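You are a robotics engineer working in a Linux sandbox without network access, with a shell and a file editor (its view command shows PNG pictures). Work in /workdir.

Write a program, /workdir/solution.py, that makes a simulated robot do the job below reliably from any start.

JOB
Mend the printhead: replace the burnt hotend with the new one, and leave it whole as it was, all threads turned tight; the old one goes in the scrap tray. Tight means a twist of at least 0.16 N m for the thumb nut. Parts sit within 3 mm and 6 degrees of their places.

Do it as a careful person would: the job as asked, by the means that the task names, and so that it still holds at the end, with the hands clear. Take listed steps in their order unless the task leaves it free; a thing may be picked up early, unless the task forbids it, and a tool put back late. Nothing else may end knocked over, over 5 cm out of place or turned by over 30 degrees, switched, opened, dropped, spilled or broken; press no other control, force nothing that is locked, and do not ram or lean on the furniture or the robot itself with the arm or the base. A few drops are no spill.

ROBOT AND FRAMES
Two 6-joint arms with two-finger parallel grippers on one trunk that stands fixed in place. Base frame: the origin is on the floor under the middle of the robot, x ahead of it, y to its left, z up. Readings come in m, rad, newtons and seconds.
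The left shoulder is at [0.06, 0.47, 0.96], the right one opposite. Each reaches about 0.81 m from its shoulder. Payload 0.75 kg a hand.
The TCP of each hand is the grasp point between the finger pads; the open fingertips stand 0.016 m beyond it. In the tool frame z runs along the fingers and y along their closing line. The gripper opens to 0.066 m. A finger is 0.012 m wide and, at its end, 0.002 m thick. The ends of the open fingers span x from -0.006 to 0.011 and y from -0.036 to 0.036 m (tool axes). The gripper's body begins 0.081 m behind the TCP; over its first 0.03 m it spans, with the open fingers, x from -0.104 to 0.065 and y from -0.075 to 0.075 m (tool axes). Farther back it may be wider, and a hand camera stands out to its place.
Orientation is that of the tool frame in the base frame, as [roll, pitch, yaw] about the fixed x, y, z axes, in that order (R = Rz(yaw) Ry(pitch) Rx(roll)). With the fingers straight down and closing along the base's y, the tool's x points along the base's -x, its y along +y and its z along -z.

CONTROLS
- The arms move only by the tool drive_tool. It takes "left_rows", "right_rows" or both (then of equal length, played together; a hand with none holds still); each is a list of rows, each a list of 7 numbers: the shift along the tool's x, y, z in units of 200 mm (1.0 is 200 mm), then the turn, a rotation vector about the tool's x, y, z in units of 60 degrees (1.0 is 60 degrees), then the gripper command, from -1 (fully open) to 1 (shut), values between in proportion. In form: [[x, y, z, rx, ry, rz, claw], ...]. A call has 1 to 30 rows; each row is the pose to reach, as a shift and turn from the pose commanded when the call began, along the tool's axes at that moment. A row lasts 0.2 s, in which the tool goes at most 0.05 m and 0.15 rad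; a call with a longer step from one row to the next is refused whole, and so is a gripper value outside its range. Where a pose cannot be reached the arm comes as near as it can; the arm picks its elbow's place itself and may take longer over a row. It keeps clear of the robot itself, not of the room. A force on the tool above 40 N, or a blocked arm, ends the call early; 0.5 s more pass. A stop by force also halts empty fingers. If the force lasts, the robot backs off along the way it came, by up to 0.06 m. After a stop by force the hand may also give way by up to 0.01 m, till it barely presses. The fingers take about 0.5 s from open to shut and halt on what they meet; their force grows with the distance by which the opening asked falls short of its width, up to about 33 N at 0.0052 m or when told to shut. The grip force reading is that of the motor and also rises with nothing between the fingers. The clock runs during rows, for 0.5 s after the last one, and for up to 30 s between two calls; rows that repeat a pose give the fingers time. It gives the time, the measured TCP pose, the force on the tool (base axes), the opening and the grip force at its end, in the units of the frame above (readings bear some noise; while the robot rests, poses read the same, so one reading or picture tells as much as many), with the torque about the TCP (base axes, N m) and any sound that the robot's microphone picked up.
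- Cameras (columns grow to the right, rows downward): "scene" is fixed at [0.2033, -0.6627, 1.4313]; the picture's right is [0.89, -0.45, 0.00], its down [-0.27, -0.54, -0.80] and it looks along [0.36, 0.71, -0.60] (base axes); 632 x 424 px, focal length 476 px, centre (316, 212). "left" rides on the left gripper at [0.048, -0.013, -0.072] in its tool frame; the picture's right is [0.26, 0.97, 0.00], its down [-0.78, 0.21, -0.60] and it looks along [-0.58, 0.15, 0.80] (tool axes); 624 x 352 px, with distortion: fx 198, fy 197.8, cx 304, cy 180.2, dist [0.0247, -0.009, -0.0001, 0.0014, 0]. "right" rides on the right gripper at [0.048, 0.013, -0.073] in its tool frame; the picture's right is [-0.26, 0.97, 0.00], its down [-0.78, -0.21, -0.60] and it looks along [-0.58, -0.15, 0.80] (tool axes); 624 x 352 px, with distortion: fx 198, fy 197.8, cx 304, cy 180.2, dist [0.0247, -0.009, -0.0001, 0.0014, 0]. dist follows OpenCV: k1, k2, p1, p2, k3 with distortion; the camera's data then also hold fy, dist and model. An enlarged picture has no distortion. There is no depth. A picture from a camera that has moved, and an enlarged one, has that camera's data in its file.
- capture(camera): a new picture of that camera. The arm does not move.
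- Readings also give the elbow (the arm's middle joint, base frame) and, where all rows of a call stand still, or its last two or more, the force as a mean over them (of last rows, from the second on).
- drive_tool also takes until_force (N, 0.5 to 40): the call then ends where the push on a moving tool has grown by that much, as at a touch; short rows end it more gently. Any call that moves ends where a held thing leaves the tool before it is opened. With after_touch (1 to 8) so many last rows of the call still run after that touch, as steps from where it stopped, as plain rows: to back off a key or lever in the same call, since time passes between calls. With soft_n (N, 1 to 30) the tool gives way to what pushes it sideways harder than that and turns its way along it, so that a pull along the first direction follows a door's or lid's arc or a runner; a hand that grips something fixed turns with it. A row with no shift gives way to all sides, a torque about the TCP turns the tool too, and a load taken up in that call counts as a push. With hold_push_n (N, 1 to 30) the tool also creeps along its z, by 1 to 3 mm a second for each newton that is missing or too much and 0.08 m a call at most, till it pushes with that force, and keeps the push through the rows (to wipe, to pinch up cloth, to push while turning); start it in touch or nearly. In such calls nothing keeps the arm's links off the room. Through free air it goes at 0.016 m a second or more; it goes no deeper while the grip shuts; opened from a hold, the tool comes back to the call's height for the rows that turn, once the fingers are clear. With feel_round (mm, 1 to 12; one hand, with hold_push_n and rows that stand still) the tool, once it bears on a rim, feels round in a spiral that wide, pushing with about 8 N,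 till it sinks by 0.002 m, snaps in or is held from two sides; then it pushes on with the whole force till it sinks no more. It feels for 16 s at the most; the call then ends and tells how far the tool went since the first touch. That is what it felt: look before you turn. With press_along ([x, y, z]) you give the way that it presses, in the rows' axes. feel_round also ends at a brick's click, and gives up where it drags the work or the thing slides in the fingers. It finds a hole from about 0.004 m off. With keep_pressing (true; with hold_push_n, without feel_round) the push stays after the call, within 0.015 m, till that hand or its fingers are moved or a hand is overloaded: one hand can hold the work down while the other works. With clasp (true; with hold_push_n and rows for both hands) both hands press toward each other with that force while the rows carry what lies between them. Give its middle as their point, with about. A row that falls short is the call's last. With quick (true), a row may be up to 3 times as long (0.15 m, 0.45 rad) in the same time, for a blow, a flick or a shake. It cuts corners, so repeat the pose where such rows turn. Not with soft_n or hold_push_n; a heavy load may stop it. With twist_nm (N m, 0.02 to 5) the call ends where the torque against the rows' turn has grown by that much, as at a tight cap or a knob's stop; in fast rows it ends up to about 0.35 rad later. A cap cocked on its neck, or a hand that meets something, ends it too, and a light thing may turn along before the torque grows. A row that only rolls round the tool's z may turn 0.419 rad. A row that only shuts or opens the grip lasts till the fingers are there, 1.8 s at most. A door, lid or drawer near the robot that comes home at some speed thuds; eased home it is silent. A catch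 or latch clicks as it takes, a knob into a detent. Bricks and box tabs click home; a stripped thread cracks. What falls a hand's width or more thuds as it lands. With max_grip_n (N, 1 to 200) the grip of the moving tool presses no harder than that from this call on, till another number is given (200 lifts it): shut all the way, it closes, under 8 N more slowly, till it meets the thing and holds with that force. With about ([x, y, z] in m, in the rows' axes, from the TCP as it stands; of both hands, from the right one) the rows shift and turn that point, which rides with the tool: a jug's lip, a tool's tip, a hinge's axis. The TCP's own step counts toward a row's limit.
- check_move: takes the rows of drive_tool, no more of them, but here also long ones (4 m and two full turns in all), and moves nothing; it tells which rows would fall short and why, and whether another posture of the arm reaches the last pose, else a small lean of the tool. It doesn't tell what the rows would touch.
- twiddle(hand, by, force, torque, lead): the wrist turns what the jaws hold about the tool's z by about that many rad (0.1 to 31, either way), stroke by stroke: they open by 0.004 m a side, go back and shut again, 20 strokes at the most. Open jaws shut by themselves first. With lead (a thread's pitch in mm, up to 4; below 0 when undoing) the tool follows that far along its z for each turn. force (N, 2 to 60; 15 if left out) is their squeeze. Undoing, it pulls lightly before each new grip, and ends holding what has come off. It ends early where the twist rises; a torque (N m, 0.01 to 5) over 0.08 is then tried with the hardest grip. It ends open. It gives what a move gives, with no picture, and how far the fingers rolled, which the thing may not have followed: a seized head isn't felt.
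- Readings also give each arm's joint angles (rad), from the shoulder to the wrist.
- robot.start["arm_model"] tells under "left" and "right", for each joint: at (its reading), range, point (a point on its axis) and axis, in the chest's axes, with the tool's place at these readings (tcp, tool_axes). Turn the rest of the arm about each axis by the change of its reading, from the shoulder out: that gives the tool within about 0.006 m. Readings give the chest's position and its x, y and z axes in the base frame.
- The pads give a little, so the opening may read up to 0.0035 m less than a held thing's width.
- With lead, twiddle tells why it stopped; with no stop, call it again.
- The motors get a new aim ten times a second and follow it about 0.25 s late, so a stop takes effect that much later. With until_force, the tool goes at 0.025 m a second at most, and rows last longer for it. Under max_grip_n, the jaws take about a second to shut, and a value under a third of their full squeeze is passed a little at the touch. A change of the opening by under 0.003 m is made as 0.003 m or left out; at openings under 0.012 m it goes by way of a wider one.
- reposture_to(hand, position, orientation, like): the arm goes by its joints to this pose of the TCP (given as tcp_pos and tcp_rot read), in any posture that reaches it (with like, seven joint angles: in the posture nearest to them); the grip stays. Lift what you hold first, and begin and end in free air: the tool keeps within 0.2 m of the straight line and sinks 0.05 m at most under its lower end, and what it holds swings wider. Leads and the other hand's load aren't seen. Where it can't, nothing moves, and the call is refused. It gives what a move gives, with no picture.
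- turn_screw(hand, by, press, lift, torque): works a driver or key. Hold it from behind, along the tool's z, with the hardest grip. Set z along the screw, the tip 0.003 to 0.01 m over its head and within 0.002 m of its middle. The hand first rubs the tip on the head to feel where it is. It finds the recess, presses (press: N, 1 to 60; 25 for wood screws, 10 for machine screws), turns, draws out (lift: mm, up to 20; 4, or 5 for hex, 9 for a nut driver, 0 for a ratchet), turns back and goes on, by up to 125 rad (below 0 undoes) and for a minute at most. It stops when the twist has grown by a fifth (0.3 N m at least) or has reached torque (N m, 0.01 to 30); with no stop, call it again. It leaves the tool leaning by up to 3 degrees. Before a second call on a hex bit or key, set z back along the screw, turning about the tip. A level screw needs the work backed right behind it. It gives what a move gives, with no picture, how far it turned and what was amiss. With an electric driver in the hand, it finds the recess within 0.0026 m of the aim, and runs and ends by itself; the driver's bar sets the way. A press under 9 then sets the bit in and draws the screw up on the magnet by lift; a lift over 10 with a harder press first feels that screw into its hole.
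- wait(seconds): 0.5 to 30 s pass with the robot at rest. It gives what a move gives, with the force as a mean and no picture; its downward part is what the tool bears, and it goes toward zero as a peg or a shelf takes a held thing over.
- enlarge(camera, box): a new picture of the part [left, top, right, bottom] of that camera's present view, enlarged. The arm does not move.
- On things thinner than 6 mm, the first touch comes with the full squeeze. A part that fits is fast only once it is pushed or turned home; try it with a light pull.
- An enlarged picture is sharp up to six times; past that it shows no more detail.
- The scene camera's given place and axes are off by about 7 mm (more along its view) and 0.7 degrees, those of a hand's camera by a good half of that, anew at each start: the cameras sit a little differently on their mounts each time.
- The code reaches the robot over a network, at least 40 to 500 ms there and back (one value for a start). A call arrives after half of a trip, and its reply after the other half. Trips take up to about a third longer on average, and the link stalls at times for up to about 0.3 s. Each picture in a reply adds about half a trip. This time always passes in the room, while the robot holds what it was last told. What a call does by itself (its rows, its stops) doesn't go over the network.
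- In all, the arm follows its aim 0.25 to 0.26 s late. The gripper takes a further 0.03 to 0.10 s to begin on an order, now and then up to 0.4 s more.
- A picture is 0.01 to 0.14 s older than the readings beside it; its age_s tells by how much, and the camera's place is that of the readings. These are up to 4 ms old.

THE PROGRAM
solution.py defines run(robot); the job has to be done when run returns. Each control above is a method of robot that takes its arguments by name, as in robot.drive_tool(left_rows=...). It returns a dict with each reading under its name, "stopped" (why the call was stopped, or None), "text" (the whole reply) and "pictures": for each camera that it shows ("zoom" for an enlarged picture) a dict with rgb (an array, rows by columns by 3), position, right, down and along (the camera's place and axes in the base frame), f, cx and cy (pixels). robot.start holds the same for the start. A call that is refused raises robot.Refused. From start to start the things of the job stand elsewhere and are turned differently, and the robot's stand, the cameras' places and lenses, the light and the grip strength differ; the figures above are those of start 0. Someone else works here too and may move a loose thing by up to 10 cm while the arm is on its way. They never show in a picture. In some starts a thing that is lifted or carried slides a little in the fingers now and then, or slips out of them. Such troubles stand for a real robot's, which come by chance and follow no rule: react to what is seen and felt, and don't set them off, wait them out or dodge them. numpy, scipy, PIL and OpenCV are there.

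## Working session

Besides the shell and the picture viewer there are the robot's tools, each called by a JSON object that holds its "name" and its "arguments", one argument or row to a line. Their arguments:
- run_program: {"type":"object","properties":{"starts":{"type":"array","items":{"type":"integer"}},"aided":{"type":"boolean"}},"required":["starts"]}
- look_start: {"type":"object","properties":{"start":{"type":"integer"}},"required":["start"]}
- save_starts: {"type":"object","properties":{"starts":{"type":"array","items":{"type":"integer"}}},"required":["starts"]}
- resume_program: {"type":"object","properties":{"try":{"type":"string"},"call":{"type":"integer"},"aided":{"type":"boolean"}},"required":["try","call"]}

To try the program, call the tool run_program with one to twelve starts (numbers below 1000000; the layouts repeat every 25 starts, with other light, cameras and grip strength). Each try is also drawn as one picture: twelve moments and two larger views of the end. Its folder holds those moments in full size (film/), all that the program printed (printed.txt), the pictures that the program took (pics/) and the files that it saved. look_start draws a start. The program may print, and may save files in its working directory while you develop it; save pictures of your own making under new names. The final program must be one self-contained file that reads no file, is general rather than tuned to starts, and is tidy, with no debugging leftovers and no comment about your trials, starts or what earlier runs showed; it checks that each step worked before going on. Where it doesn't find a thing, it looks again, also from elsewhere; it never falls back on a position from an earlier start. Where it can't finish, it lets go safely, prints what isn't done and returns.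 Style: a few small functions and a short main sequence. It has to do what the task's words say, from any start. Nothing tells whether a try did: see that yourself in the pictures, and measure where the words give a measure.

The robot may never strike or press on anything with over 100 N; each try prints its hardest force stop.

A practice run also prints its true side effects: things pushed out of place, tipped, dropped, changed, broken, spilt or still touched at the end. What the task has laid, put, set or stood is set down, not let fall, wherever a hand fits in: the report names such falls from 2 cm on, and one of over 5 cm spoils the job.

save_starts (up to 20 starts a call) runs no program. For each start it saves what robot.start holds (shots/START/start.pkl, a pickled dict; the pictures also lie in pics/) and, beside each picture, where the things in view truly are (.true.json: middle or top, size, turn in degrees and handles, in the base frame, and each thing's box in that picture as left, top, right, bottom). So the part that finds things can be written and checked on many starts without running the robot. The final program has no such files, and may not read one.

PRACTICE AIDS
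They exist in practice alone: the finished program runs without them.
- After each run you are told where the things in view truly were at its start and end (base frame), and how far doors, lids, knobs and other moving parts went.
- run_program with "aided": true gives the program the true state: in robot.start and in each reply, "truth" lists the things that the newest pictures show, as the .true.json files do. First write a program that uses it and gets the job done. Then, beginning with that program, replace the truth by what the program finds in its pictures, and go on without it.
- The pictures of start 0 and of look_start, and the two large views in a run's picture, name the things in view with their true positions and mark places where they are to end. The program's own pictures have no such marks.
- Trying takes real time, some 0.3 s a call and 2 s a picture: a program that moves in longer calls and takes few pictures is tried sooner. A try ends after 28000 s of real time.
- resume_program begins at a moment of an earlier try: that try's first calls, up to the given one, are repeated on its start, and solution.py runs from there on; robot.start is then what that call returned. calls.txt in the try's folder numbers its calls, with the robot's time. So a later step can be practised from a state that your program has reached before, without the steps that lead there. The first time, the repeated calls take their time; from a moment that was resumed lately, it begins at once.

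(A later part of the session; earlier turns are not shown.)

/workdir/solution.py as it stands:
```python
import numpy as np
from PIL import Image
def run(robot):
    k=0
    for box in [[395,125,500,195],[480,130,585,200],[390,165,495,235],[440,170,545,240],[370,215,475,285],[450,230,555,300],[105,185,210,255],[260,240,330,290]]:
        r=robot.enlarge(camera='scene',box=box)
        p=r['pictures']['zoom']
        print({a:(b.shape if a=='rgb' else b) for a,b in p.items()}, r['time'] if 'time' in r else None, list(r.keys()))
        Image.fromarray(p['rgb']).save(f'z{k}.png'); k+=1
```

{"name": "run_program", "arguments": {
  "starts": [8],
  "aided": true
}}

```text
start 8: the program ran to its end; ended at 3 s after 8 calls; force stops 0; side effects: none; picture: runs/004_start8/film.png
truly, at the start (base frame, m): print head stand middle [0.579, 0.365, 0.782], turned -66.0 degrees; new hotend middle [0.644, 0.031, 0.76], turned 94.0 degrees; clamp plate middle [0.575, 0.374, 0.788], turned -66.0 degrees; heat sink fan middle [0.575, 0.374, 0.799], turned -66.0 degrees; fan guard middle [0.575, 0.374, 0.811], turned -66.0 degrees; air duct middle [0.559, 0.41, 0.776], turned -66.0 degrees; thumb nut middle [0.601, 0.364, 0.821], turned -66.0 degrees; thumb nut middle [0.548, 0.384, 0.821], turned -66.0 degrees; burnt hotend middle [0.572, 0.381, 0.772], turned 137.0 degrees; scrap tray top [0.656, -0.351, 0.752], turned -88.0 degrees; print head board middle [0.58, -0.158, 0.744], turned -88.0 degrees
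truly, at the end (base frame, m): print head stand middle [0.579, 0.365, 0.782], turned -66.0 degrees; new hotend middle [0.644, 0.031, 0.76], turned 94.0 degrees; clamp plate middle [0.575, 0.374, 0.788], turned -66.0 degrees; heat sink fan middle [0.575, 0.374, 0.799], turned -66.0 degrees; fan guard middle [0.575, 0.374, 0.811], turned -66.0 degrees; air duct middle [0.559, 0.41, 0.776], turned -66.0 degrees; thumb nut middle [0.601, 0.364, 0.821], turned -66.0 degrees; thumb nut middle [0.548, 0.384, 0.821], turned -66.0 degrees; burnt hotend middle [0.572, 0.381, 0.772], turned 137.0 degrees; scrap tray top [0.656, -0.351, 0.752], turned -88.0 degrees; print head board middle [0.58, -0.158, 0.744], turned -88.0 degrees
ures']
{'position': array([-0.0141, -0.687 ,  1.1181]), 'right': array([ 0.7055, -0.7087,  0.    ]), 'down': array([-0.1844, -0.1836, -0.9656]), 'along': array([ 0.6843,  0.6812, -0.2602]), 'f': 3505.9, 'cx': -987.1, 'cy': 494.9, 'age_s': 0.109, 'rgb': (424, 632, 3)} None ['stopped', 'text', '6.02 times; it has an f, cx and cy of its own', 'truth', 'pictures']
{'position': array([-0.0141, -0.687 ,  1.1181]), 'right': array([ 0.7055, -0.7087,  0.    ]), 'down': array([-0.1844, -0.1836, -0.9656]), 'along': array([ 0.6843,  0.6812, -0.2602]), 'f': 3505.9, 'cx': -445.4, 'cy': 284.2, 'age_s': 0.062, 'rgb': (424, 632, 3)} None ['stopped', 'text', '6.02 times; it has an f, cx and cy of its own', 'truth', 'pictures']
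{'position': array([-0.0141, -0.687 ,  1.1181]), 'right': array([ 0.7055, -0.7087,  0.    ]), 'down': array([-0.1844, -0.1836, -0.9656]), 'along': array([ 0.6843,  0.6812, -0.2602]), 'f': 3505.9, 'cx': -746.4, 'cy': 254.1, 'age_s': 0.109, 'rgb': (424, 632, 3)} None ['stopped', 'text', '6.02 times; it has an f, cx and cy of its own', 'truth', 'pictures']
{'position': array([-0.0141, -0.687 ,  1.1181]), 'right': array([ 0.7055, -0.7087,  0.    ]), 'down': array([-0.1844, -0.1836, -0.9656]), 'along': array([ 0.6843,  0.6812, -0.2602]), 'f': 3505.9, 'cx': -325.0, 'cy': -16.7, 'age_s': 0.109, 'rgb': (424, 632, 3)} None ['stopped', 'text', '6.02 times; it has an f, cx and cy of its own', 'truth', 'pictures']
{'position': array([-0.0141, -0.687 ,  1.1181]), 'right': array([ 0.7055, -0.7087,  0.    ]), 'down': array([-0.1844, -0.1836, -0.9656]), 'along': array([ 0.6843,  0.6812, -0.2602]), 'f': 3505.9, 'cx': -806.6, 'cy': -107.0, 'age_s': 0.109, 'rgb': (424, 632, 3)} None ['stopped', 'text', '6.02 times; it has an f, cx and cy of its own', 'truth', 'pictures']
{'position': array([-0.0141, -0.687 ,  1.1181]), 'right': array([ 0.7055, -0.7087,  0.    ]), 'down': array([-0.1844, -0.1836, -0.9656]), 'along': array([ 0.6843,  0.6812, -0.2602]), 'f': 3505.9, 'cx': 1270.0, 'cy': 163.8, 'age_s': 0.099, 'rgb': (424, 632, 3)} None ['stopped', 'text', '6.02 times; it has an f, cx and cy of its own', 'truth', 'pictures']
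{'position': array([-0.0141, -0.687 ,  1.1181]), 'right': array([ 0.7055, -0.7087,  0.    ]), 'down': array([-0.1844, -0.1836, -0.9656]), 'along': array([ 0.6843,  0.6812, -0.2602]), 'f': 4939.3, 'cx': 494.1, 'cy': -237.4, 'age_s': 0.062, 'rgb': (424, 632, 3)} None ['stopped', 'text', '8.48 times; it has an f, cx and cy of its own', 'truth', 'pictures']
```

```bash
cd /workdir; ls -R runs/004_start8 | head -50; cat runs/004_start8/calls.txt; cat > tmp/mont.py <<'E'
import sys
from PIL import Image
def mont(files,out,cols=3,size=None):
    ims=[Image.open(f).convert('RGB') if isinstance(f,str) else Image.fromarray(f) for f in files]
    if size: ims=[i.resize(size) for i in ims]
    w=max(i.width for i in ims);h=max(i.height for i in ims)
    rows=(len(ims)+cols-1)//cols
    M=Image.new('RGB',(w*cols,h*rows))
    for i,im in enumerate(ims): M.paste(im,(w*(i%cols),h*(i//cols)))
    M.save(out)
if __name__=='__main__':
    mont(sys.argv[3:],sys.argv[1],int(sys.argv[2]))
E
python3 tmp/mont.py tmp/a.png 3 runs/004_start8/z?.png
```

```text
runs/004_start8:
calls.txt
film
film.png
pics
printed.txt
solution.py
z0.png
z1.png
z2.png
z3.png
z4.png
z5.png
z6.png
z7.png

runs/004_start8/film:
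00_0s.png
01_0s.png
02_0s.png
03_0s.png
04_0s.png
05_0s.png
06_3s.png
07_3s.png
08_3s.png
09_3s.png
10_3s.png
11_3s.png

runs/004_start8/pics:
000_left.json
000_left.png
000_right.json
000_right.png
000_scene.json
000_scene.png
001_zoom.json
001_zoom.png
002_zoom.json
002_zoom.png
003_zoom.json
003_zoom.png
004_zoom.json
004_zoom.png
005_zoom.json
005_zoom.png
006_zoom.json
006_zoom.png
007_zoom.json
1 0.1 s enlarge
2 0.5 s enlarge
3 0.9 s enlarge
4 1.3 s enlarge
5 1.7 s enlarge
6 2.1 s enlarge
7 2.5 s enlarge
8 2.9 s enlarge
```

View /workdir/tmp/a.png

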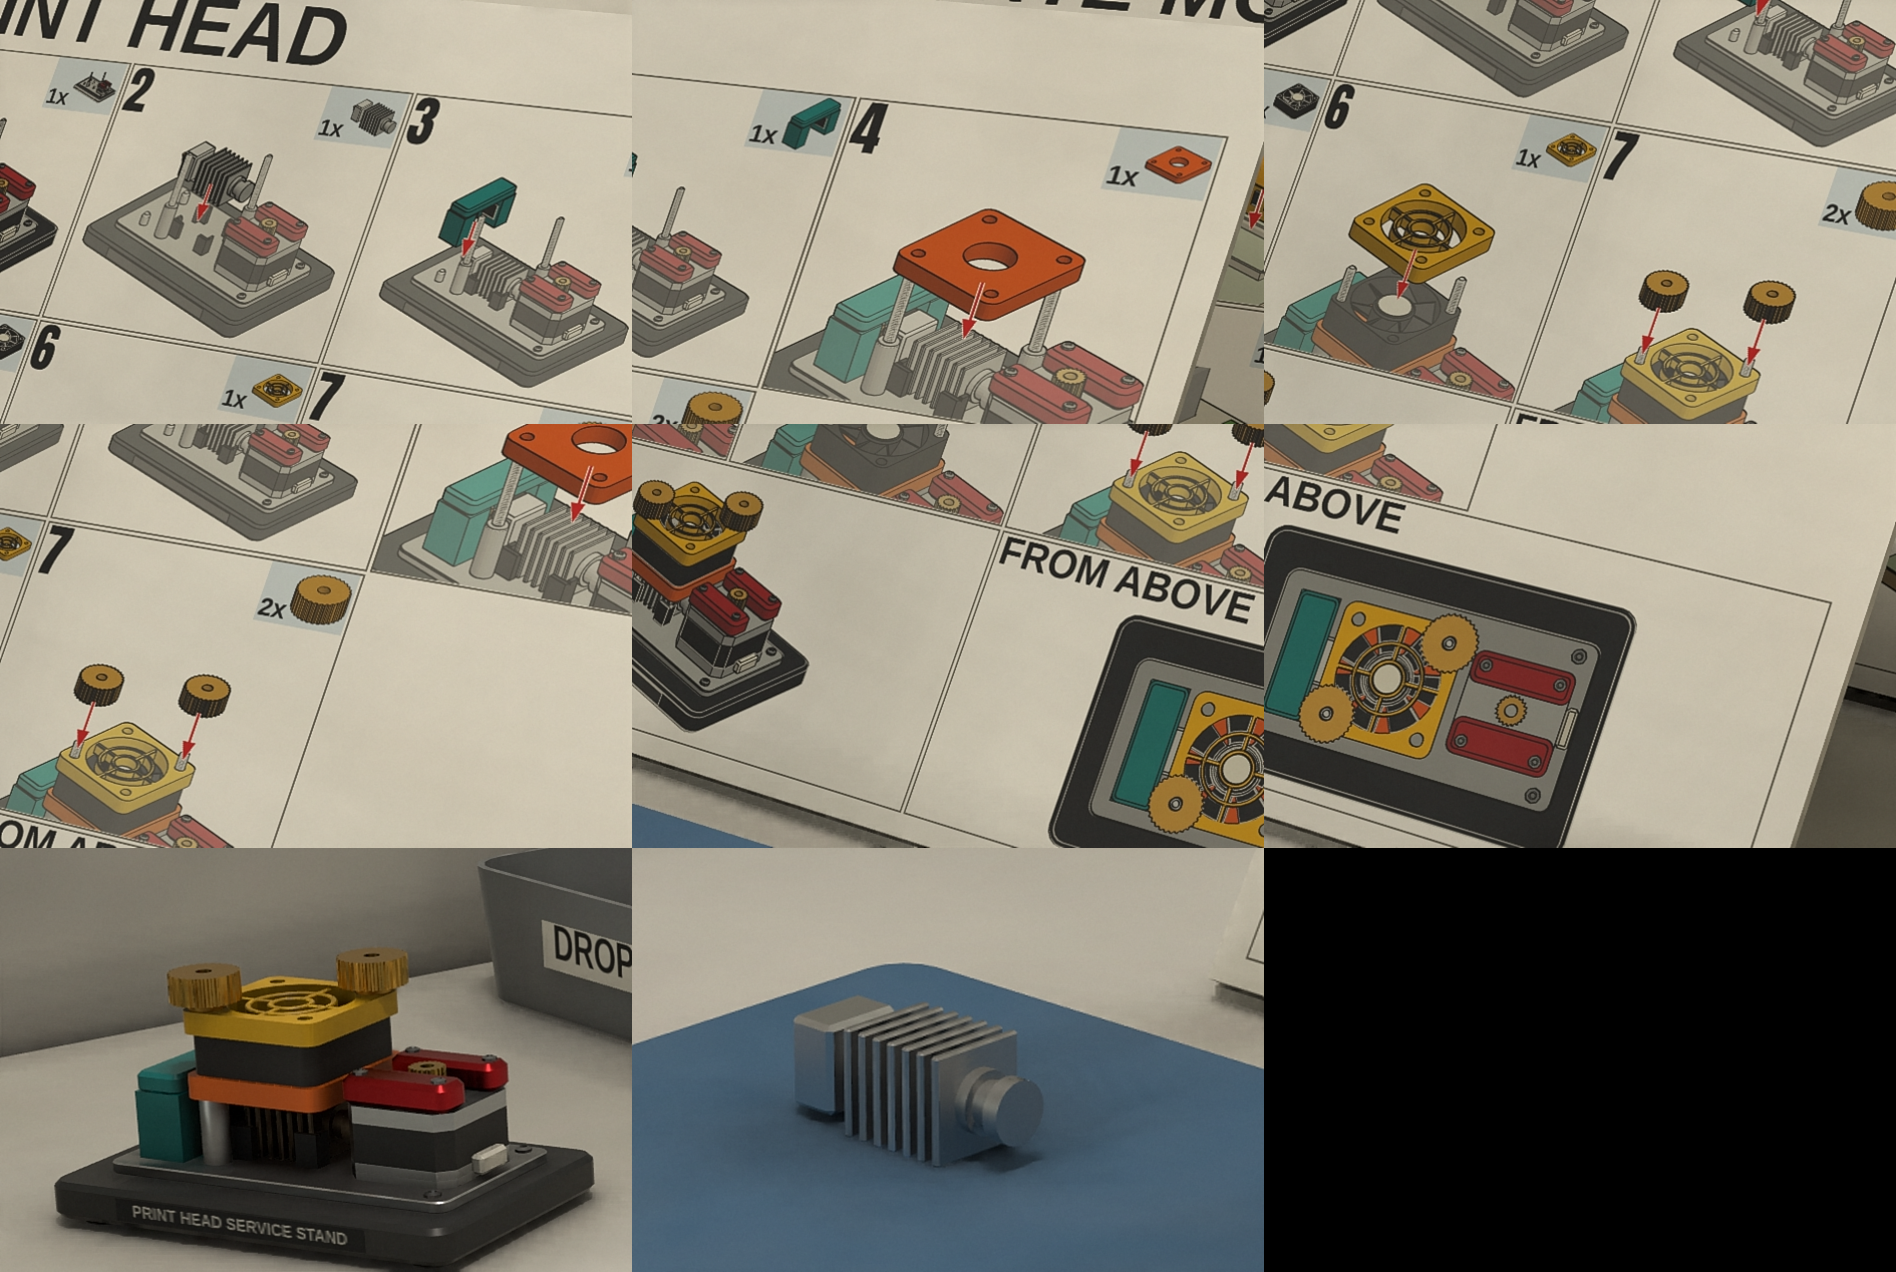

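```bash
cd /workdir; mkdir -p src; cat > src/dev.py <<'E'
import numpy as np, pickle, cv2
from scipy.spatial.transform import Rotation as Rot
np.set_printoptions(precision=4,suppress=True,linewidth=200)
def pose(p,R=np.eye(3)):
    T=np.eye(4);T[:3,:3]=R;T[:3,3]=p;return T
def rz(a): return Rot.from_euler('z',a).as_matrix()
def down(az,tilt=0):
    "fingers down; az = direction in which the camera looks (tool -x)"
    return rz(az)@Rot.from_euler('y',-tilt).as_matrix()@np.diag([-1.,1,-1])
class Arm:
    def __init__(s,robot,hand):
        s.r=robot;s.h=hand;s.last=robot.start;s.claw=-1;s.log=[]
    @property
    def T(s): return pose(s.last[s.h+'_tcp_pos'],Rot.from_euler('xyz',s.last[s.h+'_tcp_rot']).as_matrix())
    def rows(s,rows,**k):
        s.last=s.r.drive_tool(**{s.h+'_rows':[[float(v) for v in r] for r in rows]},**k)
        return s.last
    def rel(s,d,w=(0,0,0),step=0.03,hold=0,**k):
        d=np.array(d,float);w=np.array(w,float)
        n=int(max(1,np.ceil(np.linalg.norm(d)/step),np.ceil(np.linalg.norm(w)/0.14)))
        n=min(n,30-hold)
        rows=[[*(d*i/n/0.2),*(w*i/n/(np.pi/3)),s.claw] for i in range(1,n+1)]
        return s.rows(rows+[rows[-1]]*hold,**k)
    def go(s,T,it=1,**k):
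        for i in range(it):
            D=np.linalg.inv(s.T)@T
            s.rel(D[:3,3],Rot.from_matrix(D[:3,:3]).as_rotvec(),**k)
        return s.last
    def err(s,T):
        return np.r_[(s.T[:3,3]-T[:3,3])*1000,np.degrees(Rot.from_matrix(s.T[:3,:3]@T[:3,:3].T).as_rotvec())].round(2)
    def pic(s,name,box=None,cam=None):
        cam=cam or s.h
        r=s.r.capture(camera=cam) if box is None else s.r.enlarge(camera=cam,box=[int(b) for b in box])
        p=r['pictures'][cam if box is None else 'zoom']
        rd={k:v for k,v in s.last.items() if k not in('pictures','text','arm_model')}
        pickle.dump(dict(p=p,rd=rd,truth=r.get('truth')),open(name+'.pkl','wb'))
        return p
def truth(r,name):
    return [t for t in r['truth'] if t['name']==name]
E
cat > src/x1.py <<'E'
def run(robot):
    L=Arm(robot,'left')
    print(type(robot.start['truth']), str(robot.start['truth'])[:300])
    st=truth(robot.start,'print head stand')[0]
    c=np.array(st['centre']);yaw=np.radians(st['yaw'])
    T=pose([c[0]-0.05,c[1],0.95],down(0))
    r=L.go(T); print(r['text']); print(list(r.keys())); print(L.err(T))
    for i in range(3): L.go(T); print(L.err(T))
    L.pic('a0')
    k=1
    for az,back,z in [(yaw,0.01,0.90),(yaw,0.01,0.86),(yaw+np.pi,0.0,0.90),(yaw+np.pi,0.0,0.86)]:
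        if k==3: L.go(pose([c[0],c[1],0.92],down(0)))
        T=pose([c[0]-back*np.cos(az),c[1]-back*np.sin(az),z],down(az))
        for i in range(3): L.go(T); print(k,L.err(T),L.last['left_wrist_force'],L.last['left_wrist_torque'],L.last['time'])
        L.pic(f'a{k}');L.pic(f'b{k}',[150,20,462,196]);k+=1
    T0=L.T
    for ax in range(3):
        for sgn in (1,-1):
            out=[]
            for i in range(8):
                d=np.zeros(3);d[ax]=0.001*sgn*(-1 if ax==2 else 1)
                L.rel(d); D=np.linalg.inv(T0)@L.T
                out.append((D[:3,3]*1000).round(1).tolist())
            print(ax,sgn,out)
E
cat src/dev.py src/x1.py > solution.py
```

```text
(no output)
```

{"name": "run_program", "arguments": {
  "starts": [1],
  "aided": true
}}

```text
start 1: the program ran to its end; ended at 74 s after 74 calls; force stops 0; side effects: none; picture: runs/005_start1/film.png
truly, at the start (base frame, m): print head stand middle [0.561, 0.337, 0.782], turned -92.0 degrees; new hotend middle [0.663, 0.066, 0.76], turned 89.0 degrees; clamp plate middle [0.562, 0.347, 0.788], turned -92.0 degrees; heat sink fan middle [0.562, 0.347, 0.799], turned -92.0 degrees; fan guard middle [0.562, 0.347, 0.811], turned -92.0 degrees; air duct middle [0.563, 0.386, 0.776], turned -92.0 degrees; thumb nut middle [0.581, 0.326, 0.821], turned -92.0 degrees; thumb nut middle [0.542, 0.368, 0.821], turned -92.0 degrees; scrap tray top [0.644, -0.316, 0.752], turned -93.0 degrees; print head board middle [0.584, -0.118, 0.744], turned -93.0 degrees
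truly, at the end (base frame, m): print head stand middle [0.561, 0.337, 0.782], turned -92.0 degrees; new hotend middle [0.663, 0.066, 0.76], turned 89.0 degrees; clamp plate middle [0.562, 0.347, 0.788], turned -92.0 degrees; heat sink fan middle [0.562, 0.347, 0.799], turned -92.0 degrees; fan guard middle [0.562, 0.347, 0.811], turned -92.0 degrees; air duct middle [0.563, 0.386, 0.776], turned -92.0 degrees; thumb nut middle [0.581, 0.326, 0.821], turned -92.0 degrees; thumb nut middle [0.542, 0.368, 0.821], turned -92.0 degrees; burnt hotend middle [0.562, 0.354, 0.772], turned -25.0 degrees; scrap tray top [0.644, -0.316, 0.752], turned -93.0 degrees; print head board middle [0.584, -0.118, 0.744], turned -93.0 degrees; drop off tray middle [0.958, 0.47, 0.77], turned -90.0 degrees
 [0.0, 1.0, 0.0], [0.0, 0.0, 1.0]]
['stopped', 'text', 'time', 'left_tcp_pos', 'left_tcp_rot', 'left_wrist_force', 'left_wrist_torque', 'left_opening', 'left_grip_force', 'left_joint angles', 'left_elbow', 'right_tcp_pos', 'right_tcp_rot', 'right_wrist_force', 'right_wrist_torque', 'right_opening', 'right_grip_force', 'right_joint angles', 'right_elbow', "left joints allow a turn about the tool's z of", 'chest position', 'chest axes', 'truth', 'pictures']
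[-2.5   3.2   3.4   0.09 -0.   -0.03]
[ 0.8  -0.2  -0.9   0.09 -0.   -0.03]
[ 1.5  -0.7  -0.8  -0.03 -0.11 -0.03]
[ 1.4  -1.   -0.9  -0.03 -0.11 -0.03]
1 [-3.85 -2.59  2.3   0.    0.09  0.29] [-8.8, 1.9, 0.4] [0.1, 0.23, 0.01] 8.5
1 [ 1.15 -0.29 -1.1  -0.   -0.09 -0.28] [-10.8, 3.4, -1.7] [-0.04, -0.18, 0.01] 9.5
1 [ 0.45  0.01 -0.6   0.01  0.21 -0.34] [-11.8, 3.1, -1.5] [-0.04, -0.19, -0.03] 10.4
2 [ 2.65 -0.59  5.6  -0.07 -0.32 -0.11] [0.6, -0.8, 3.1] [0.07, 0.21, -0.04] 12.3
2 [ 0.35 -0.09 -2.2  -0.12 -0.2   0.12] [1.7, -0.4, 3.2] [0.05, 0.19, -0.03] 13.2
2 [-0.15  0.21 -2.9  -0.12 -0.2   0.12] [2.8, -0.5, 1.8] [0.01, -0.02, -0.04] 14.2
3 [ 1.   -0.9   2.4  -0.22  0.21 -0.02] [12.9, -3.3, -0.9] [0.09, 0.19, -0.03] 21.2
3 [ 0.2  -0.3   0.   -0.24 -0.31  0.21] [13.5, -3.4, -0.6] [0.0, 0.22, -0.01] 22.1
3 [-0.7  -0.2  -0.2   0.05 -0.09  0.21] [4.7, -0.7, -3.2] [-0.08, -0.21, -0.01] 23.1
4 [ 4.2  -1.7  24.5  -0.48 -2.37  0.11] [1.5, -1.3, 3.2] [-0.01, 0.23, 0.04] 24.9
4 [ 0.3  -1.    0.    0.11 -0.1  -0.3 ] [0.8, -0.7, 3.1] [0.05, 0.12, 0.03] 25.9
4 [ 0.   -0.3  -1.5   0.23 -0.04 -0.19] [1.9, -2.4, 3.0] [0.06, 0.21, -0.04] 26.8
0 1 [[-0.5, 0.6, 1.7], [-0.5, 0.7, 2.0], [-0.3, 1.0, 2.8], [-0.1, 1.0, 2.9], [1.4, 1.5, 3.1], [2.8, 1.8, 3.1], [3.3, 2.0, 3.2], [4.0, 2.0, 3.6]]
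0 -1 [[4.7, 1.8, 3.5], [4.7, 1.8, 3.6], [4.7, 1.8, 3.7], [4.6, 1.8, 3.8], [3.0, 1.6, 4.2], [2.7, 1.7, 4.4], [1.4, 1.4, 4.5], [1.0, 1.4, 4.8]]
1 1 [[-0.2, 2.9, 6.5], [-0.7, 4.4, 8.8], [-1.0, 6.1, 10.8], [-1.3, 7.2, 12.7], [-1.4, 7.6, 13.1], [-1.5, 7.7, 13.6], [-1.7, 8.5, 13.5], [-1.8, 9.0, 13.5]]
1 -1 [[-1.8, 9.2, 13.5], [-1.8, 9.3, 13.4], [-2.0, 9.4, 13.0], [-1.5, 8.0, 11.0], [-1.4, 7.4, 9.6], [-1.2, 6.0, 7.8], [-0.9, 4.2, 5.4], [-0.8, 3.2, 4.2]]
2 1 [[-0.8, 3.0, 3.7], [-0.8, 2.9, 3.5], [-0.9, 3.1, 3.2], [-0.9, 3.1, 3.1], [-1.1, 3.3, 2.9], [-1.2, 3.5, 2.8], [-1.2, 3.4, 2.4], [-1.2, 3.4, 1.4]]
2 -1 [[-1.2, 3.3, 1.3], [-1.3, 3.3, 1.3], [-1.2, 2.9, 1.4], [-1.3, 2.9, 1.4], [-1.4, 1.9, 1.8], [-1.5, 2.0, 2.0], [-1.5, 1.8, 2.2], [-1.1, 1.2, 2.4]]
```

```bash
cd /workdir; head -c 2500 runs/005_start1/printed.txt; cat > tmp/pk.py <<'E'
import sys,pickle
sys.path.insert(0,'/workdir/tmp')
from mont import mont
fs=sys.argv[3:]
mont([pickle.load(open(f,'rb'))['p']['rgb'] for f in fs],sys.argv[1],int(sys.argv[2]))
E
cd runs/005_start1; python3 ../../tmp/pk.py ../../tmp/a.png 3 a0.pkl a1.pkl b1.pkl a2.pkl b2.pkl a3.pkl b3.pkl a4.pkl b4.pkl
```

```text
<class 'list'> [{'name': 'print head stand', 'centre': [0.561, 0.337, 0.782], 'size': [0.16, 0.1, 0.085], 'yaw': -92.0, 'tilt': 0, 'foot_top_z': [0.74, 0.825]}, {'name': 'new hotend', 'centre': [0.663, 0.066, 0.76], 'size': [0.024, 0.024, 0.066], 'yaw': 89.0, 'tilt': 90, 'foot_top_z': [0.748, 0.772]}, {'name': 'cl
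time: 2.1
left_tcp_pos: [0.5085, 0.3402, 0.9534]
left_tcp_rot: [3.14, 0.0, 3.141]
left_wrist_force: [-8.4, 4.3, -0.8]
left_wrist_torque: [0.08, 0.24, -0.05]
left_opening: 0.0659
left_grip_force: 0.1
left_joint angles: [0.283, 0.405, 0.0, 1.363, 0.0, 1.375, 0.281]
left_elbow: [0.2259, 0.422, 1.212]
right_tcp_pos: [0.2882, 0.0259, 0.9726]
right_tcp_rot: [-3.128, -0.009, 3.141]
right_wrist_force: [-1.5, -3.7, -0.6]
right_wrist_torque: [0.01, -0.06, -0.02]
right_opening: 0.0659
right_grip_force: 0.2
right_joint angles: [1.138, 0.77, 0.0, 0.674, 0.002, 1.716, 1.138]
right_elbow: [0.1649, -0.2421, 1.1339]
left joints allow a turn about the tool's z of: [3.316, -2.618]
chest position: [0.0, 0.0001, 0.9599]
chest axes: [[1.0, 0.0, 0.0], [0.0, 1.0, 0.0], [0.0, 0.0, 1.0]]
['stopped', 'text', 'time', 'left_tcp_pos', 'left_tcp_rot', 'left_wrist_force', 'left_wrist_torque', 'left_opening', 'left_grip_force', 'left_joint angles', 'left_elbow', 'right_tcp_pos', 'right_tcp_rot', 'right_wrist_force', 'right_wrist_torque', 'right_opening', 'right_grip_force', 'right_joint angles', 'right_elbow', "left joints allow a turn about the tool's z of", 'chest position', 'chest axes', 'truth', 'pictures']
[-2.5   3.2   3.4   0.09 -0.   -0.03]
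[ 0.8  -0.2  -0.9   0.09 -0.   -0.03]
[ 1.5  -0.7  -0.8  -0.03 -0.11 -0.03]
[ 1.4  -1.   -0.9  -0.03 -0.11 -0.03]
1 [-3.85 -2.59  2.3   0.    0.09  0.29] [-8.8, 1.9, 0.4] [0.1, 0.23, 0.01] 8.5
1 [ 1.15 -0.29 -1.1  -0.   -0.09 -0.28] [-10.8, 3.4, -1.7] [-0.04, -0.18, 0.01] 9.5
1 [ 0.45  0.01 -0.6   0.01  0.21 -0.34] [-11.8, 3.1, -1.5] [-0.04, -0.19, -0.03] 10.4
2 [ 2.65 -0.59  5.6  -0.07 -0.32 -0.11] [0.6, -0.8, 3.1] [0.07, 0.21, -0.04] 12.3
2 [ 0.35 -0.09 -2.2  -0.12 -0.2   0.12] [1.7, -0.4, 3.2] [0.05, 0.19, -0.03] 13.2
2 [-0.15  0.21 -2.9  -0.12 -0.2   0.12] [2.8, -0.5, 1.8] [0.01, -0.02, -0.04] 14.2
3 [ 1.   -0.9   2.4  -0.22  0.21 -0.02] [12.9, -3.3, -0.9] [0.09, 0.19, -0.03] 21.2
3 [ 0.2  -0.3   0.   -0.24 -0.31  0.21] [13.5, -3.4, -0.6] [0.0, 0.22, -0.01] 22.1
3 [-0.7  -0.2  -0.2   0.05 -0.09  0.21] [4.7, -0.7, -3.2] [-0.08, -0.21, -0.01] 23.1
4 [ 4.2  -1.7  24.5  -0.48 -2.37  0.11] [1.5, -1.3, 3.2] [-0.01, 0.23, 0.04] 24.9
4 [ 
```

View /workdir/tmp/a.png

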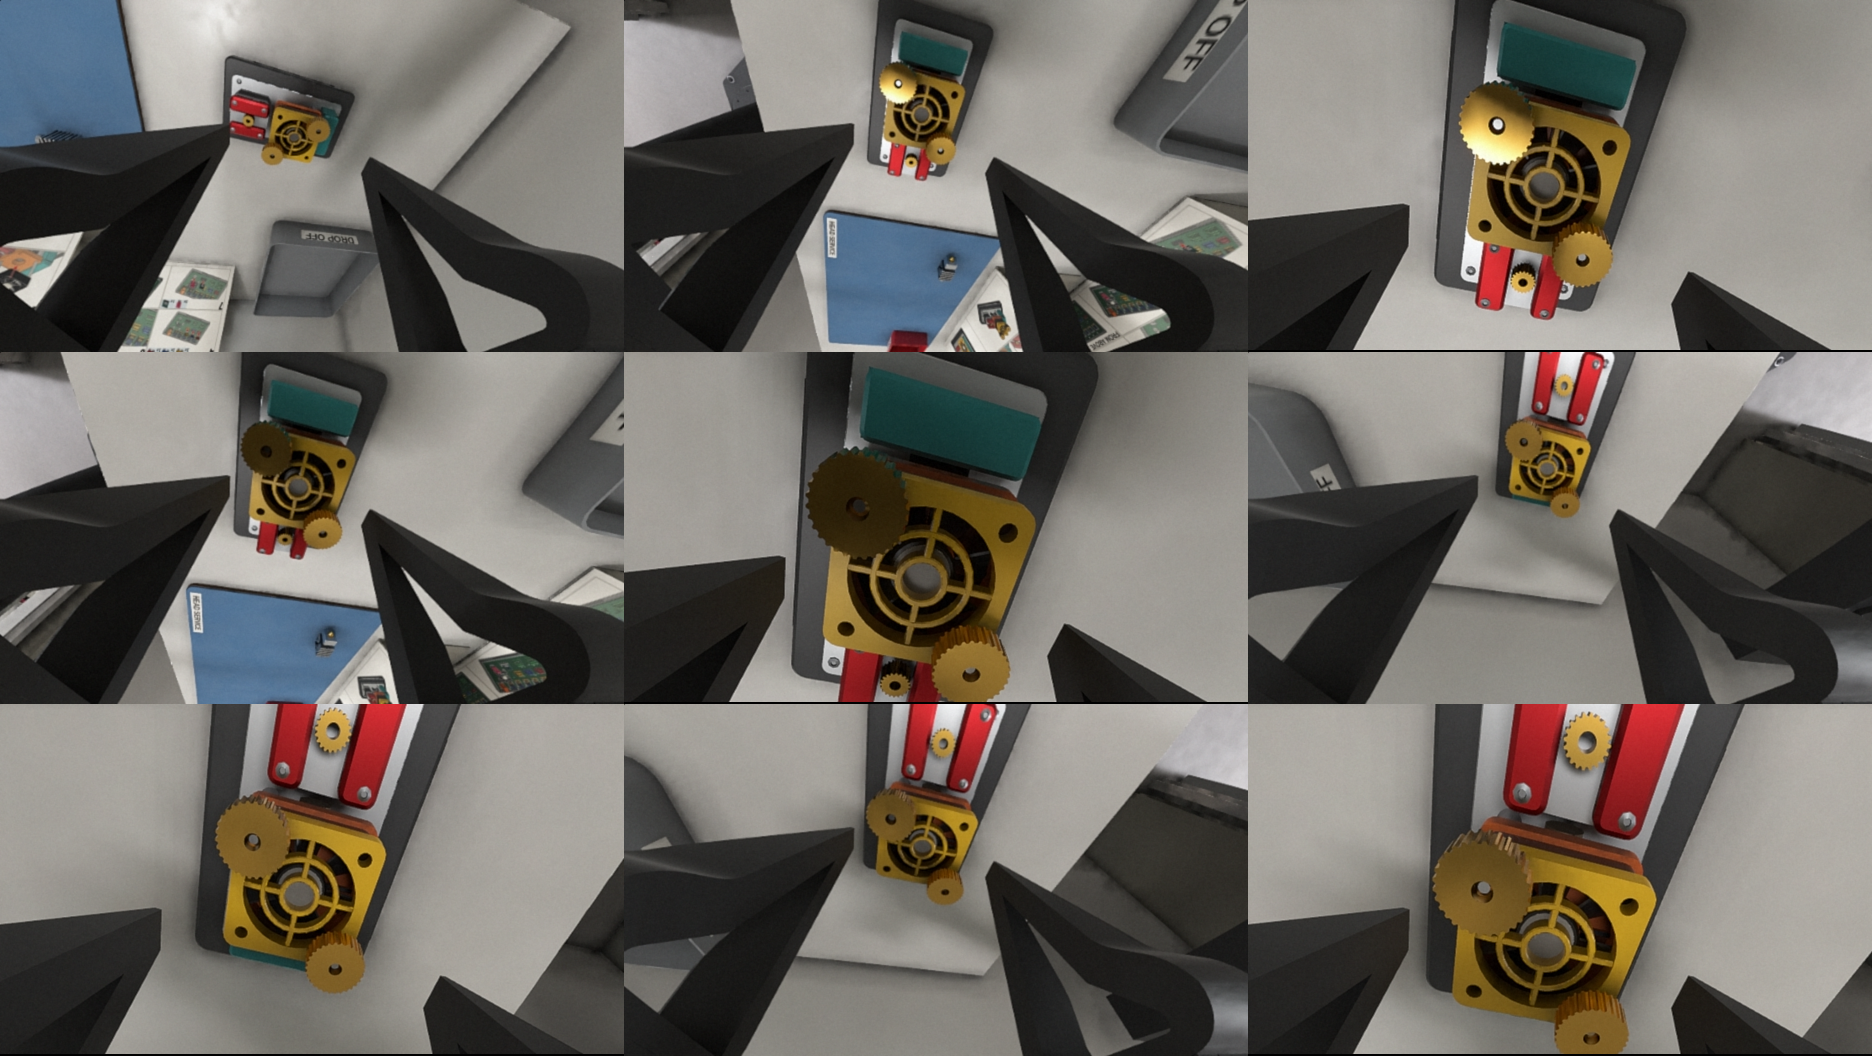

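```bash
cd /workdir; python3 - <<'E'
s=open('src/dev.py').read()
s=s.replace("""        return s.last
    def rel""","""        s.log.append((np.array(rows),k,{a:b for a,b in s.last.items() if a not in('pictures','truth')}))
        return s.last
    def save(s,name='log'):
        pickle.dump(({a:b for a,b in s.r.start.items() if a not in('pictures',)},s.log),open(name+'.pkl','wb'))
    def rel""")
open('src/dev.py','w').write(s)
E
cat > src/x2.py <<'E'
def run(robot):
    L=Arm(robot,'left')
    L.rel([0,0,0],hold=2)
    T=pose([0.52,0.36,0.90],down(-np.pi/2))
    L.go(T); L.rel([0,0,0],hold=5); L.rel([0,0,0],hold=20)
    for ax in range(3):
        for sgn in (1,-1,-1,1):
            for i in range(8):
                d=np.zeros(3);d[ax]=0.002*sgn
                L.rel(d)
        L.rel([0,0,0],hold=10)
    for ax in range(3):
        for sgn in (1,-1,-1,1):
            for i in range(4):
                d=np.zeros(3);d[ax]=0.01*sgn
                L.rel([0,0,0],d)
    rng=np.random.default_rng(0)
    for i in range(30):
        d=rng.uniform(-1,1,3)*0.02*(0.3 if i%2 else 1);w=rng.uniform(-1,1,3)*0.03
        L.rel(d,w,step=0.03 if i%4<2 else 0.004);L.rel([0,0,0]);L.rel(-d,-w)
    L.save()
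    print(robot.check_move(left_rows=[[0,1.5,0,0,0,0,-1]])['text'])
    print(robot.check_move(left_rows=[[0,-1.5,0,0,0,0,-1]]))
E
cat src/dev.py src/x2.py > solution.py
```

```text
(no output)
```

{"name": "run_program", "arguments": {
  "starts": [1,2]
}}

```text
start 1: the program ran to its end; ended at 253 s after 243 calls; force stops 0; side effects: none; picture: runs/006_start1/film.png
truly, at the start (base frame, m): print head stand middle [0.561, 0.337, 0.782], turned -92.0 degrees; new hotend middle [0.663, 0.066, 0.76], turned 89.0 degrees; clamp plate middle [0.562, 0.347, 0.788], turned -92.0 degrees; heat sink fan middle [0.562, 0.347, 0.799], turned -92.0 degrees; fan guard middle [0.562, 0.347, 0.811], turned -92.0 degrees; air duct middle [0.563, 0.386, 0.776], turned -92.0 degrees; thumb nut middle [0.581, 0.326, 0.821], turned -92.0 degrees; thumb nut middle [0.542, 0.368, 0.821], turned -92.0 degrees; scrap tray top [0.644, -0.316, 0.752], turned -93.0 degrees; print head board middle [0.584, -0.118, 0.744], turned -93.0 degrees
truly, at the end (base frame, m): print head stand middle [0.561, 0.337, 0.782], turned -92.0 degrees; new hotend middle [0.663, 0.066, 0.76], turned 89.0 degrees; clamp plate middle [0.562, 0.347, 0.788], turned -92.0 degrees; heat sink fan middle [0.562, 0.347, 0.799], turned -92.0 degrees; fan guard middle [0.562, 0.347, 0.811], turned -92.0 degrees; air duct middle [0.563, 0.386, 0.776], turned -92.0 degrees; thumb nut middle [0.581, 0.326, 0.821], turned -92.0 degrees; thumb nut middle [0.542, 0.368, 0.821], turned -92.0 degrees; scrap tray top [0.644, -0.316, 0.752], turned -93.0 degrees; print head board middle [0.584, -0.118, 0.744], turned -93.0 degrees
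left hand would fall short: row 1 (row 1: the arm is stretched; short by 0.182 m and 0.0 rad; no clear posture reaches the last pose from here)
{'stopped': None, 'text': 'every row is in reach', 'every row is in reach': '', 'pictures': {}}

start 2: the program ran to its end; ended at 228 s after 243 calls; force stops 0; side effects: none; picture: runs/006_start2/film.png
truly, at the start (base frame, m): print head stand middle [0.516, 0.411, 0.782], turned -83.0 degrees; new hotend middle [0.657, 0.052, 0.76], turned 91.0 degrees; clamp plate middle [0.515, 0.421, 0.788], turned -83.0 degrees; heat sink fan middle [0.515, 0.421, 0.799], turned -83.0 degrees; fan guard middle [0.515, 0.421, 0.811], turned -83.0 degrees; air duct middle [0.51, 0.459, 0.776], turned -83.0 degrees; thumb nut middle [0.537, 0.403, 0.821], turned -83.0 degrees; thumb nut middle [0.492, 0.438, 0.821], turned -83.0 degrees; burnt hotend middle [0.514, 0.428, 0.772], turned 59.0 degrees; scrap tray top [0.65, -0.33, 0.752], turned -91.0 degrees; scrap tray middle [0.65, -0.33, 0.763], turned -91.0 degrees
truly, at the end (base frame, m): print head stand middle [0.516, 0.411, 0.782], turned -83.0 degrees; new hotend middle [0.657, 0.052, 0.76], turned 91.0 degrees; clamp plate middle [0.515, 0.421, 0.788], turned -83.0 degrees; heat sink fan middle [0.515, 0.421, 0.799], turned -83.0 degrees; fan guard middle [0.515, 0.421, 0.811], turned -83.0 degrees; air duct middle [0.51, 0.459, 0.776], turned -83.0 degrees; thumb nut middle [0.537, 0.403, 0.821], turned -83.0 degrees; thumb nut middle [0.492, 0.438, 0.821], turned -83.0 degrees; burnt hotend middle [0.514, 0.428, 0.772], turned 59.0 degrees; scrap tray top [0.65, -0.33, 0.752], turned -91.0 degrees; scrap tray middle [0.65, -0.33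, 0.763], turned -91.0 degrees
left hand would fall short: row 1 (row 1: the arm is stretched; short by 0.182 m and 0.0 rad; no clear posture reaches the last pose from here)
{'stopped': None, 'text': 'every row is in reach', 'every row is in reach': '', 'pictures': {}}
```

```bash
cd /workdir; python3 -c "import matplotlib; print(matplotlib.__version__)"; python3 -c "import numba" ; python3 -c "import cv2,scipy,numpy;print(cv2.__version__,scipy.__version__,numpy.__version__)"; which gcc cc; cat > tmp/kin.py <<'E'
import sys;sys.path.insert(0,'/workdir/src')
from dev import *
class Kin:
    def __init__(s,m,chest):
        idx=[0,1,3,4,5,6]
        s.q0=np.array(m['at'])[idx];s.pt=np.array(m['point'])[idx]+chest;s.ax=np.array(m['axis'])[idx];s.ax/=np.linalg.norm(s.ax,axis=1)[:,None]
        s.T0=pose(np.array(m['tcp'])+chest,Rot.from_matrix(np.array(m['tool_axes']).T).as_matrix())
    def fk(s,q):
        M=np.eye(4);J=[]
        for i in range(6):
            J.append((M[:3,:3]@s.pt[i]+M[:3,3],M[:3,:3]@s.ax[i]))
            R=Rot.from_rotvec(s.ax[i]*(q[i]-s.q0[i])).as_matrix()
            M=M@pose(s.pt[i]-R@s.pt[i],R)
        T=M@s.T0
        return T,np.array([np.r_[np.cross(a,T[:3,3]-p),a] for p,a in J]).T
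    def ik(s,T,q):
        q=q.copy()
        for i in range(8):
            F,J=s.fk(q)
            q+=np.linalg.solve(J,np.r_[T[:3,3]-F[:3,3],Rot.from_matrix(T[:3,:3]@F[:3,:3].T).as_rotvec()])
        return q
def Tof(r,h='left'): return pose(r[h+'_tcp_pos'],Rot.from_euler('xyz',r[h+'_tcp_rot']).as_matrix())
def qof(r,h='left'): return np.array(r[h+'_joint angles'])[[0,1,3,4,5,6]]
def plot(series,out,W=1800,H=170):
    im=np.full((H*len(series),W,3),255,np.uint8)
    cols=[(0,0,255),(255,0,0),(0,150,0),(0,0,0)]
    for k,(name,ys) in enumerate(series):
        lo=min(np.min(y) for y in ys);hi=max(np.max(y) for y in ys)+1e-9
        for y,c in zip(ys,cols):
            p=np.c_[np.linspace(5,W-5,len(y)),H*(k+1)-5-(np.array(y)-lo)/(hi-lo)*(H-10)]
            cv2.polylines(im,[np.round(p*16).astype(np.int32)],False,c,1,cv2.LINE_AA,4)
        cv2.putText(im,f'{name} [{lo:.3g},{hi:.3g}]',(5,H*k+14),0,0.5,(0,0,0));cv2.line(im,(0,H*k),(W,H*k),(180,180,180))
    cv2.imwrite(out,im)
E
cat > tmp/an1.py <<'E'
from kin import *
st,log=pickle.load(open(sys.argv[1],'rb'))
K=Kin(st['arm_model']['left'],np.array(st['chest position']))
C=Tof(st);QC=[];Q=[];E=[];TAU=[];QI=[]
for rows,k,r in log:
    C=C@pose(rows[-1][:3]*0.2,Rot.from_rotvec(rows[-1][3:6]*np.pi/3).as_matrix())
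    q=qof(r);F,J=K.fk(q);E.append(F[:3,3]-Tof(r)[:3,3])
    QC.append(K.ik(C,q));Q.append(q);QI.append(K.ik(Tof(r),q));TAU.append(J.T@np.r_[r['left_wrist_force'],r['left_wrist_torque']])
QC,Q,E,TAU,QI=map(np.array,(QC,Q,E,TAU,QI))
print('fk err',E.mean(0)*1000,E.std(0)*1000, (QI-Q).mean(0),(QI-Q).std(0))
S=[]
for j in range(6):
    S.append((f'q{j}',[QC[1:,j]*1000,QI[1:,j]*1000]))
    S.append((f'qc-q {j}',[(QC-QI)[1:,j]*1000]))
    d=(QC-QI)[1:,j];p=np.polyfit(d,TAU[1:,j],1);print(j,p,np.std(TAU[1:,j]-np.polyval(p,d)),d.min(),d.max())
plot(S,'/workdir/tmp/a.png',H=110)
E
cd tmp; python3 an1.py ../runs/006_start2/log.pkl;python3 an1.py ../runs/006_start1/log.pkl
```

```text
4.12.0 1.16.1 2.3.5
fk err [0.1427 0.1377 0.0939] [0.2537 0.2726 0.3244] [ 0.0003 -0.0001  0.0005  0.0002 -0.0002 -0.0001] [0.0006 0.0007 0.0011 0.0009 0.0011 0.0009]
0 [-49.789  -0.001] 0.2307726530414115 -0.00561504002794197 0.0041497906329010514
1 [-1.4232  0.2442] 0.9261884108111245 -0.03926814216296409 0.00801949359013332
2 [-283.4186    0.9918] 1.0451747063057804 -0.014101548567539313 0.015961471583002984
3 [-8.942   0.0484] 0.10842632633753593 -0.0030404748731944634 0.013711421974891044
4 [117.4821   0.5015] 1.2259259905247197 -0.01550160061791539 0.011076850177174746
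5 [-3.4588 -0.0023] 0.02717883719564152 -0.01414221140629568 0.008332877756787704
fk err [0.0317 0.0829 0.0021] [0.2412 0.3012 0.3315] [ 0.0001  0.0001 -0.0002  0.0001  0.0003  0.0001] [0.0007 0.0008 0.001  0.0009 0.0011 0.001 ]
0 [-50.8594   0.0611] 0.2478877062715409 -0.006251977701517003 0.0062622267521708075
1 [-3.062   0.2429] 0.9141784234413856 -0.0398098578723014 0.01248199247891707
2 [-278.1712    0.5558] 1.154915621019327 -0.013703310248905032 0.01826519186029807
3 [-11.1955   0.0045] 0.12509847441147312 -0.008510951863967022 0.007078226564519039
4 [104.8087   0.2472] 1.307349995278759 -0.013868408787887532 0.010506680685690606
5 [-2.4062 -0.0065] 0.027043516545673753 -0.011004512597264648 0.010267938032300972Traceback (most recent call last):
  File "<string>", line 1, in <module>
    import matplotlib; print(matplotlib.__version__)
    ^^^^^^^^^^^^^^^^^
ModuleNotFoundError: No module named 'matplotlib'
Traceback (most recent call last):
  File "<string>", line 1, in <module>
    import numba
ModuleNotFoundError: No module named 'numba'
which: no gcc in (/usr/local/sbin:/usr/local/bin:/usr/sbin:/usr/bin:/sbin:/bin)
which: no cc in (/usr/local/sbin:/usr/local/bin:/usr/sbin:/usr/bin:/sbin:/bin)
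```

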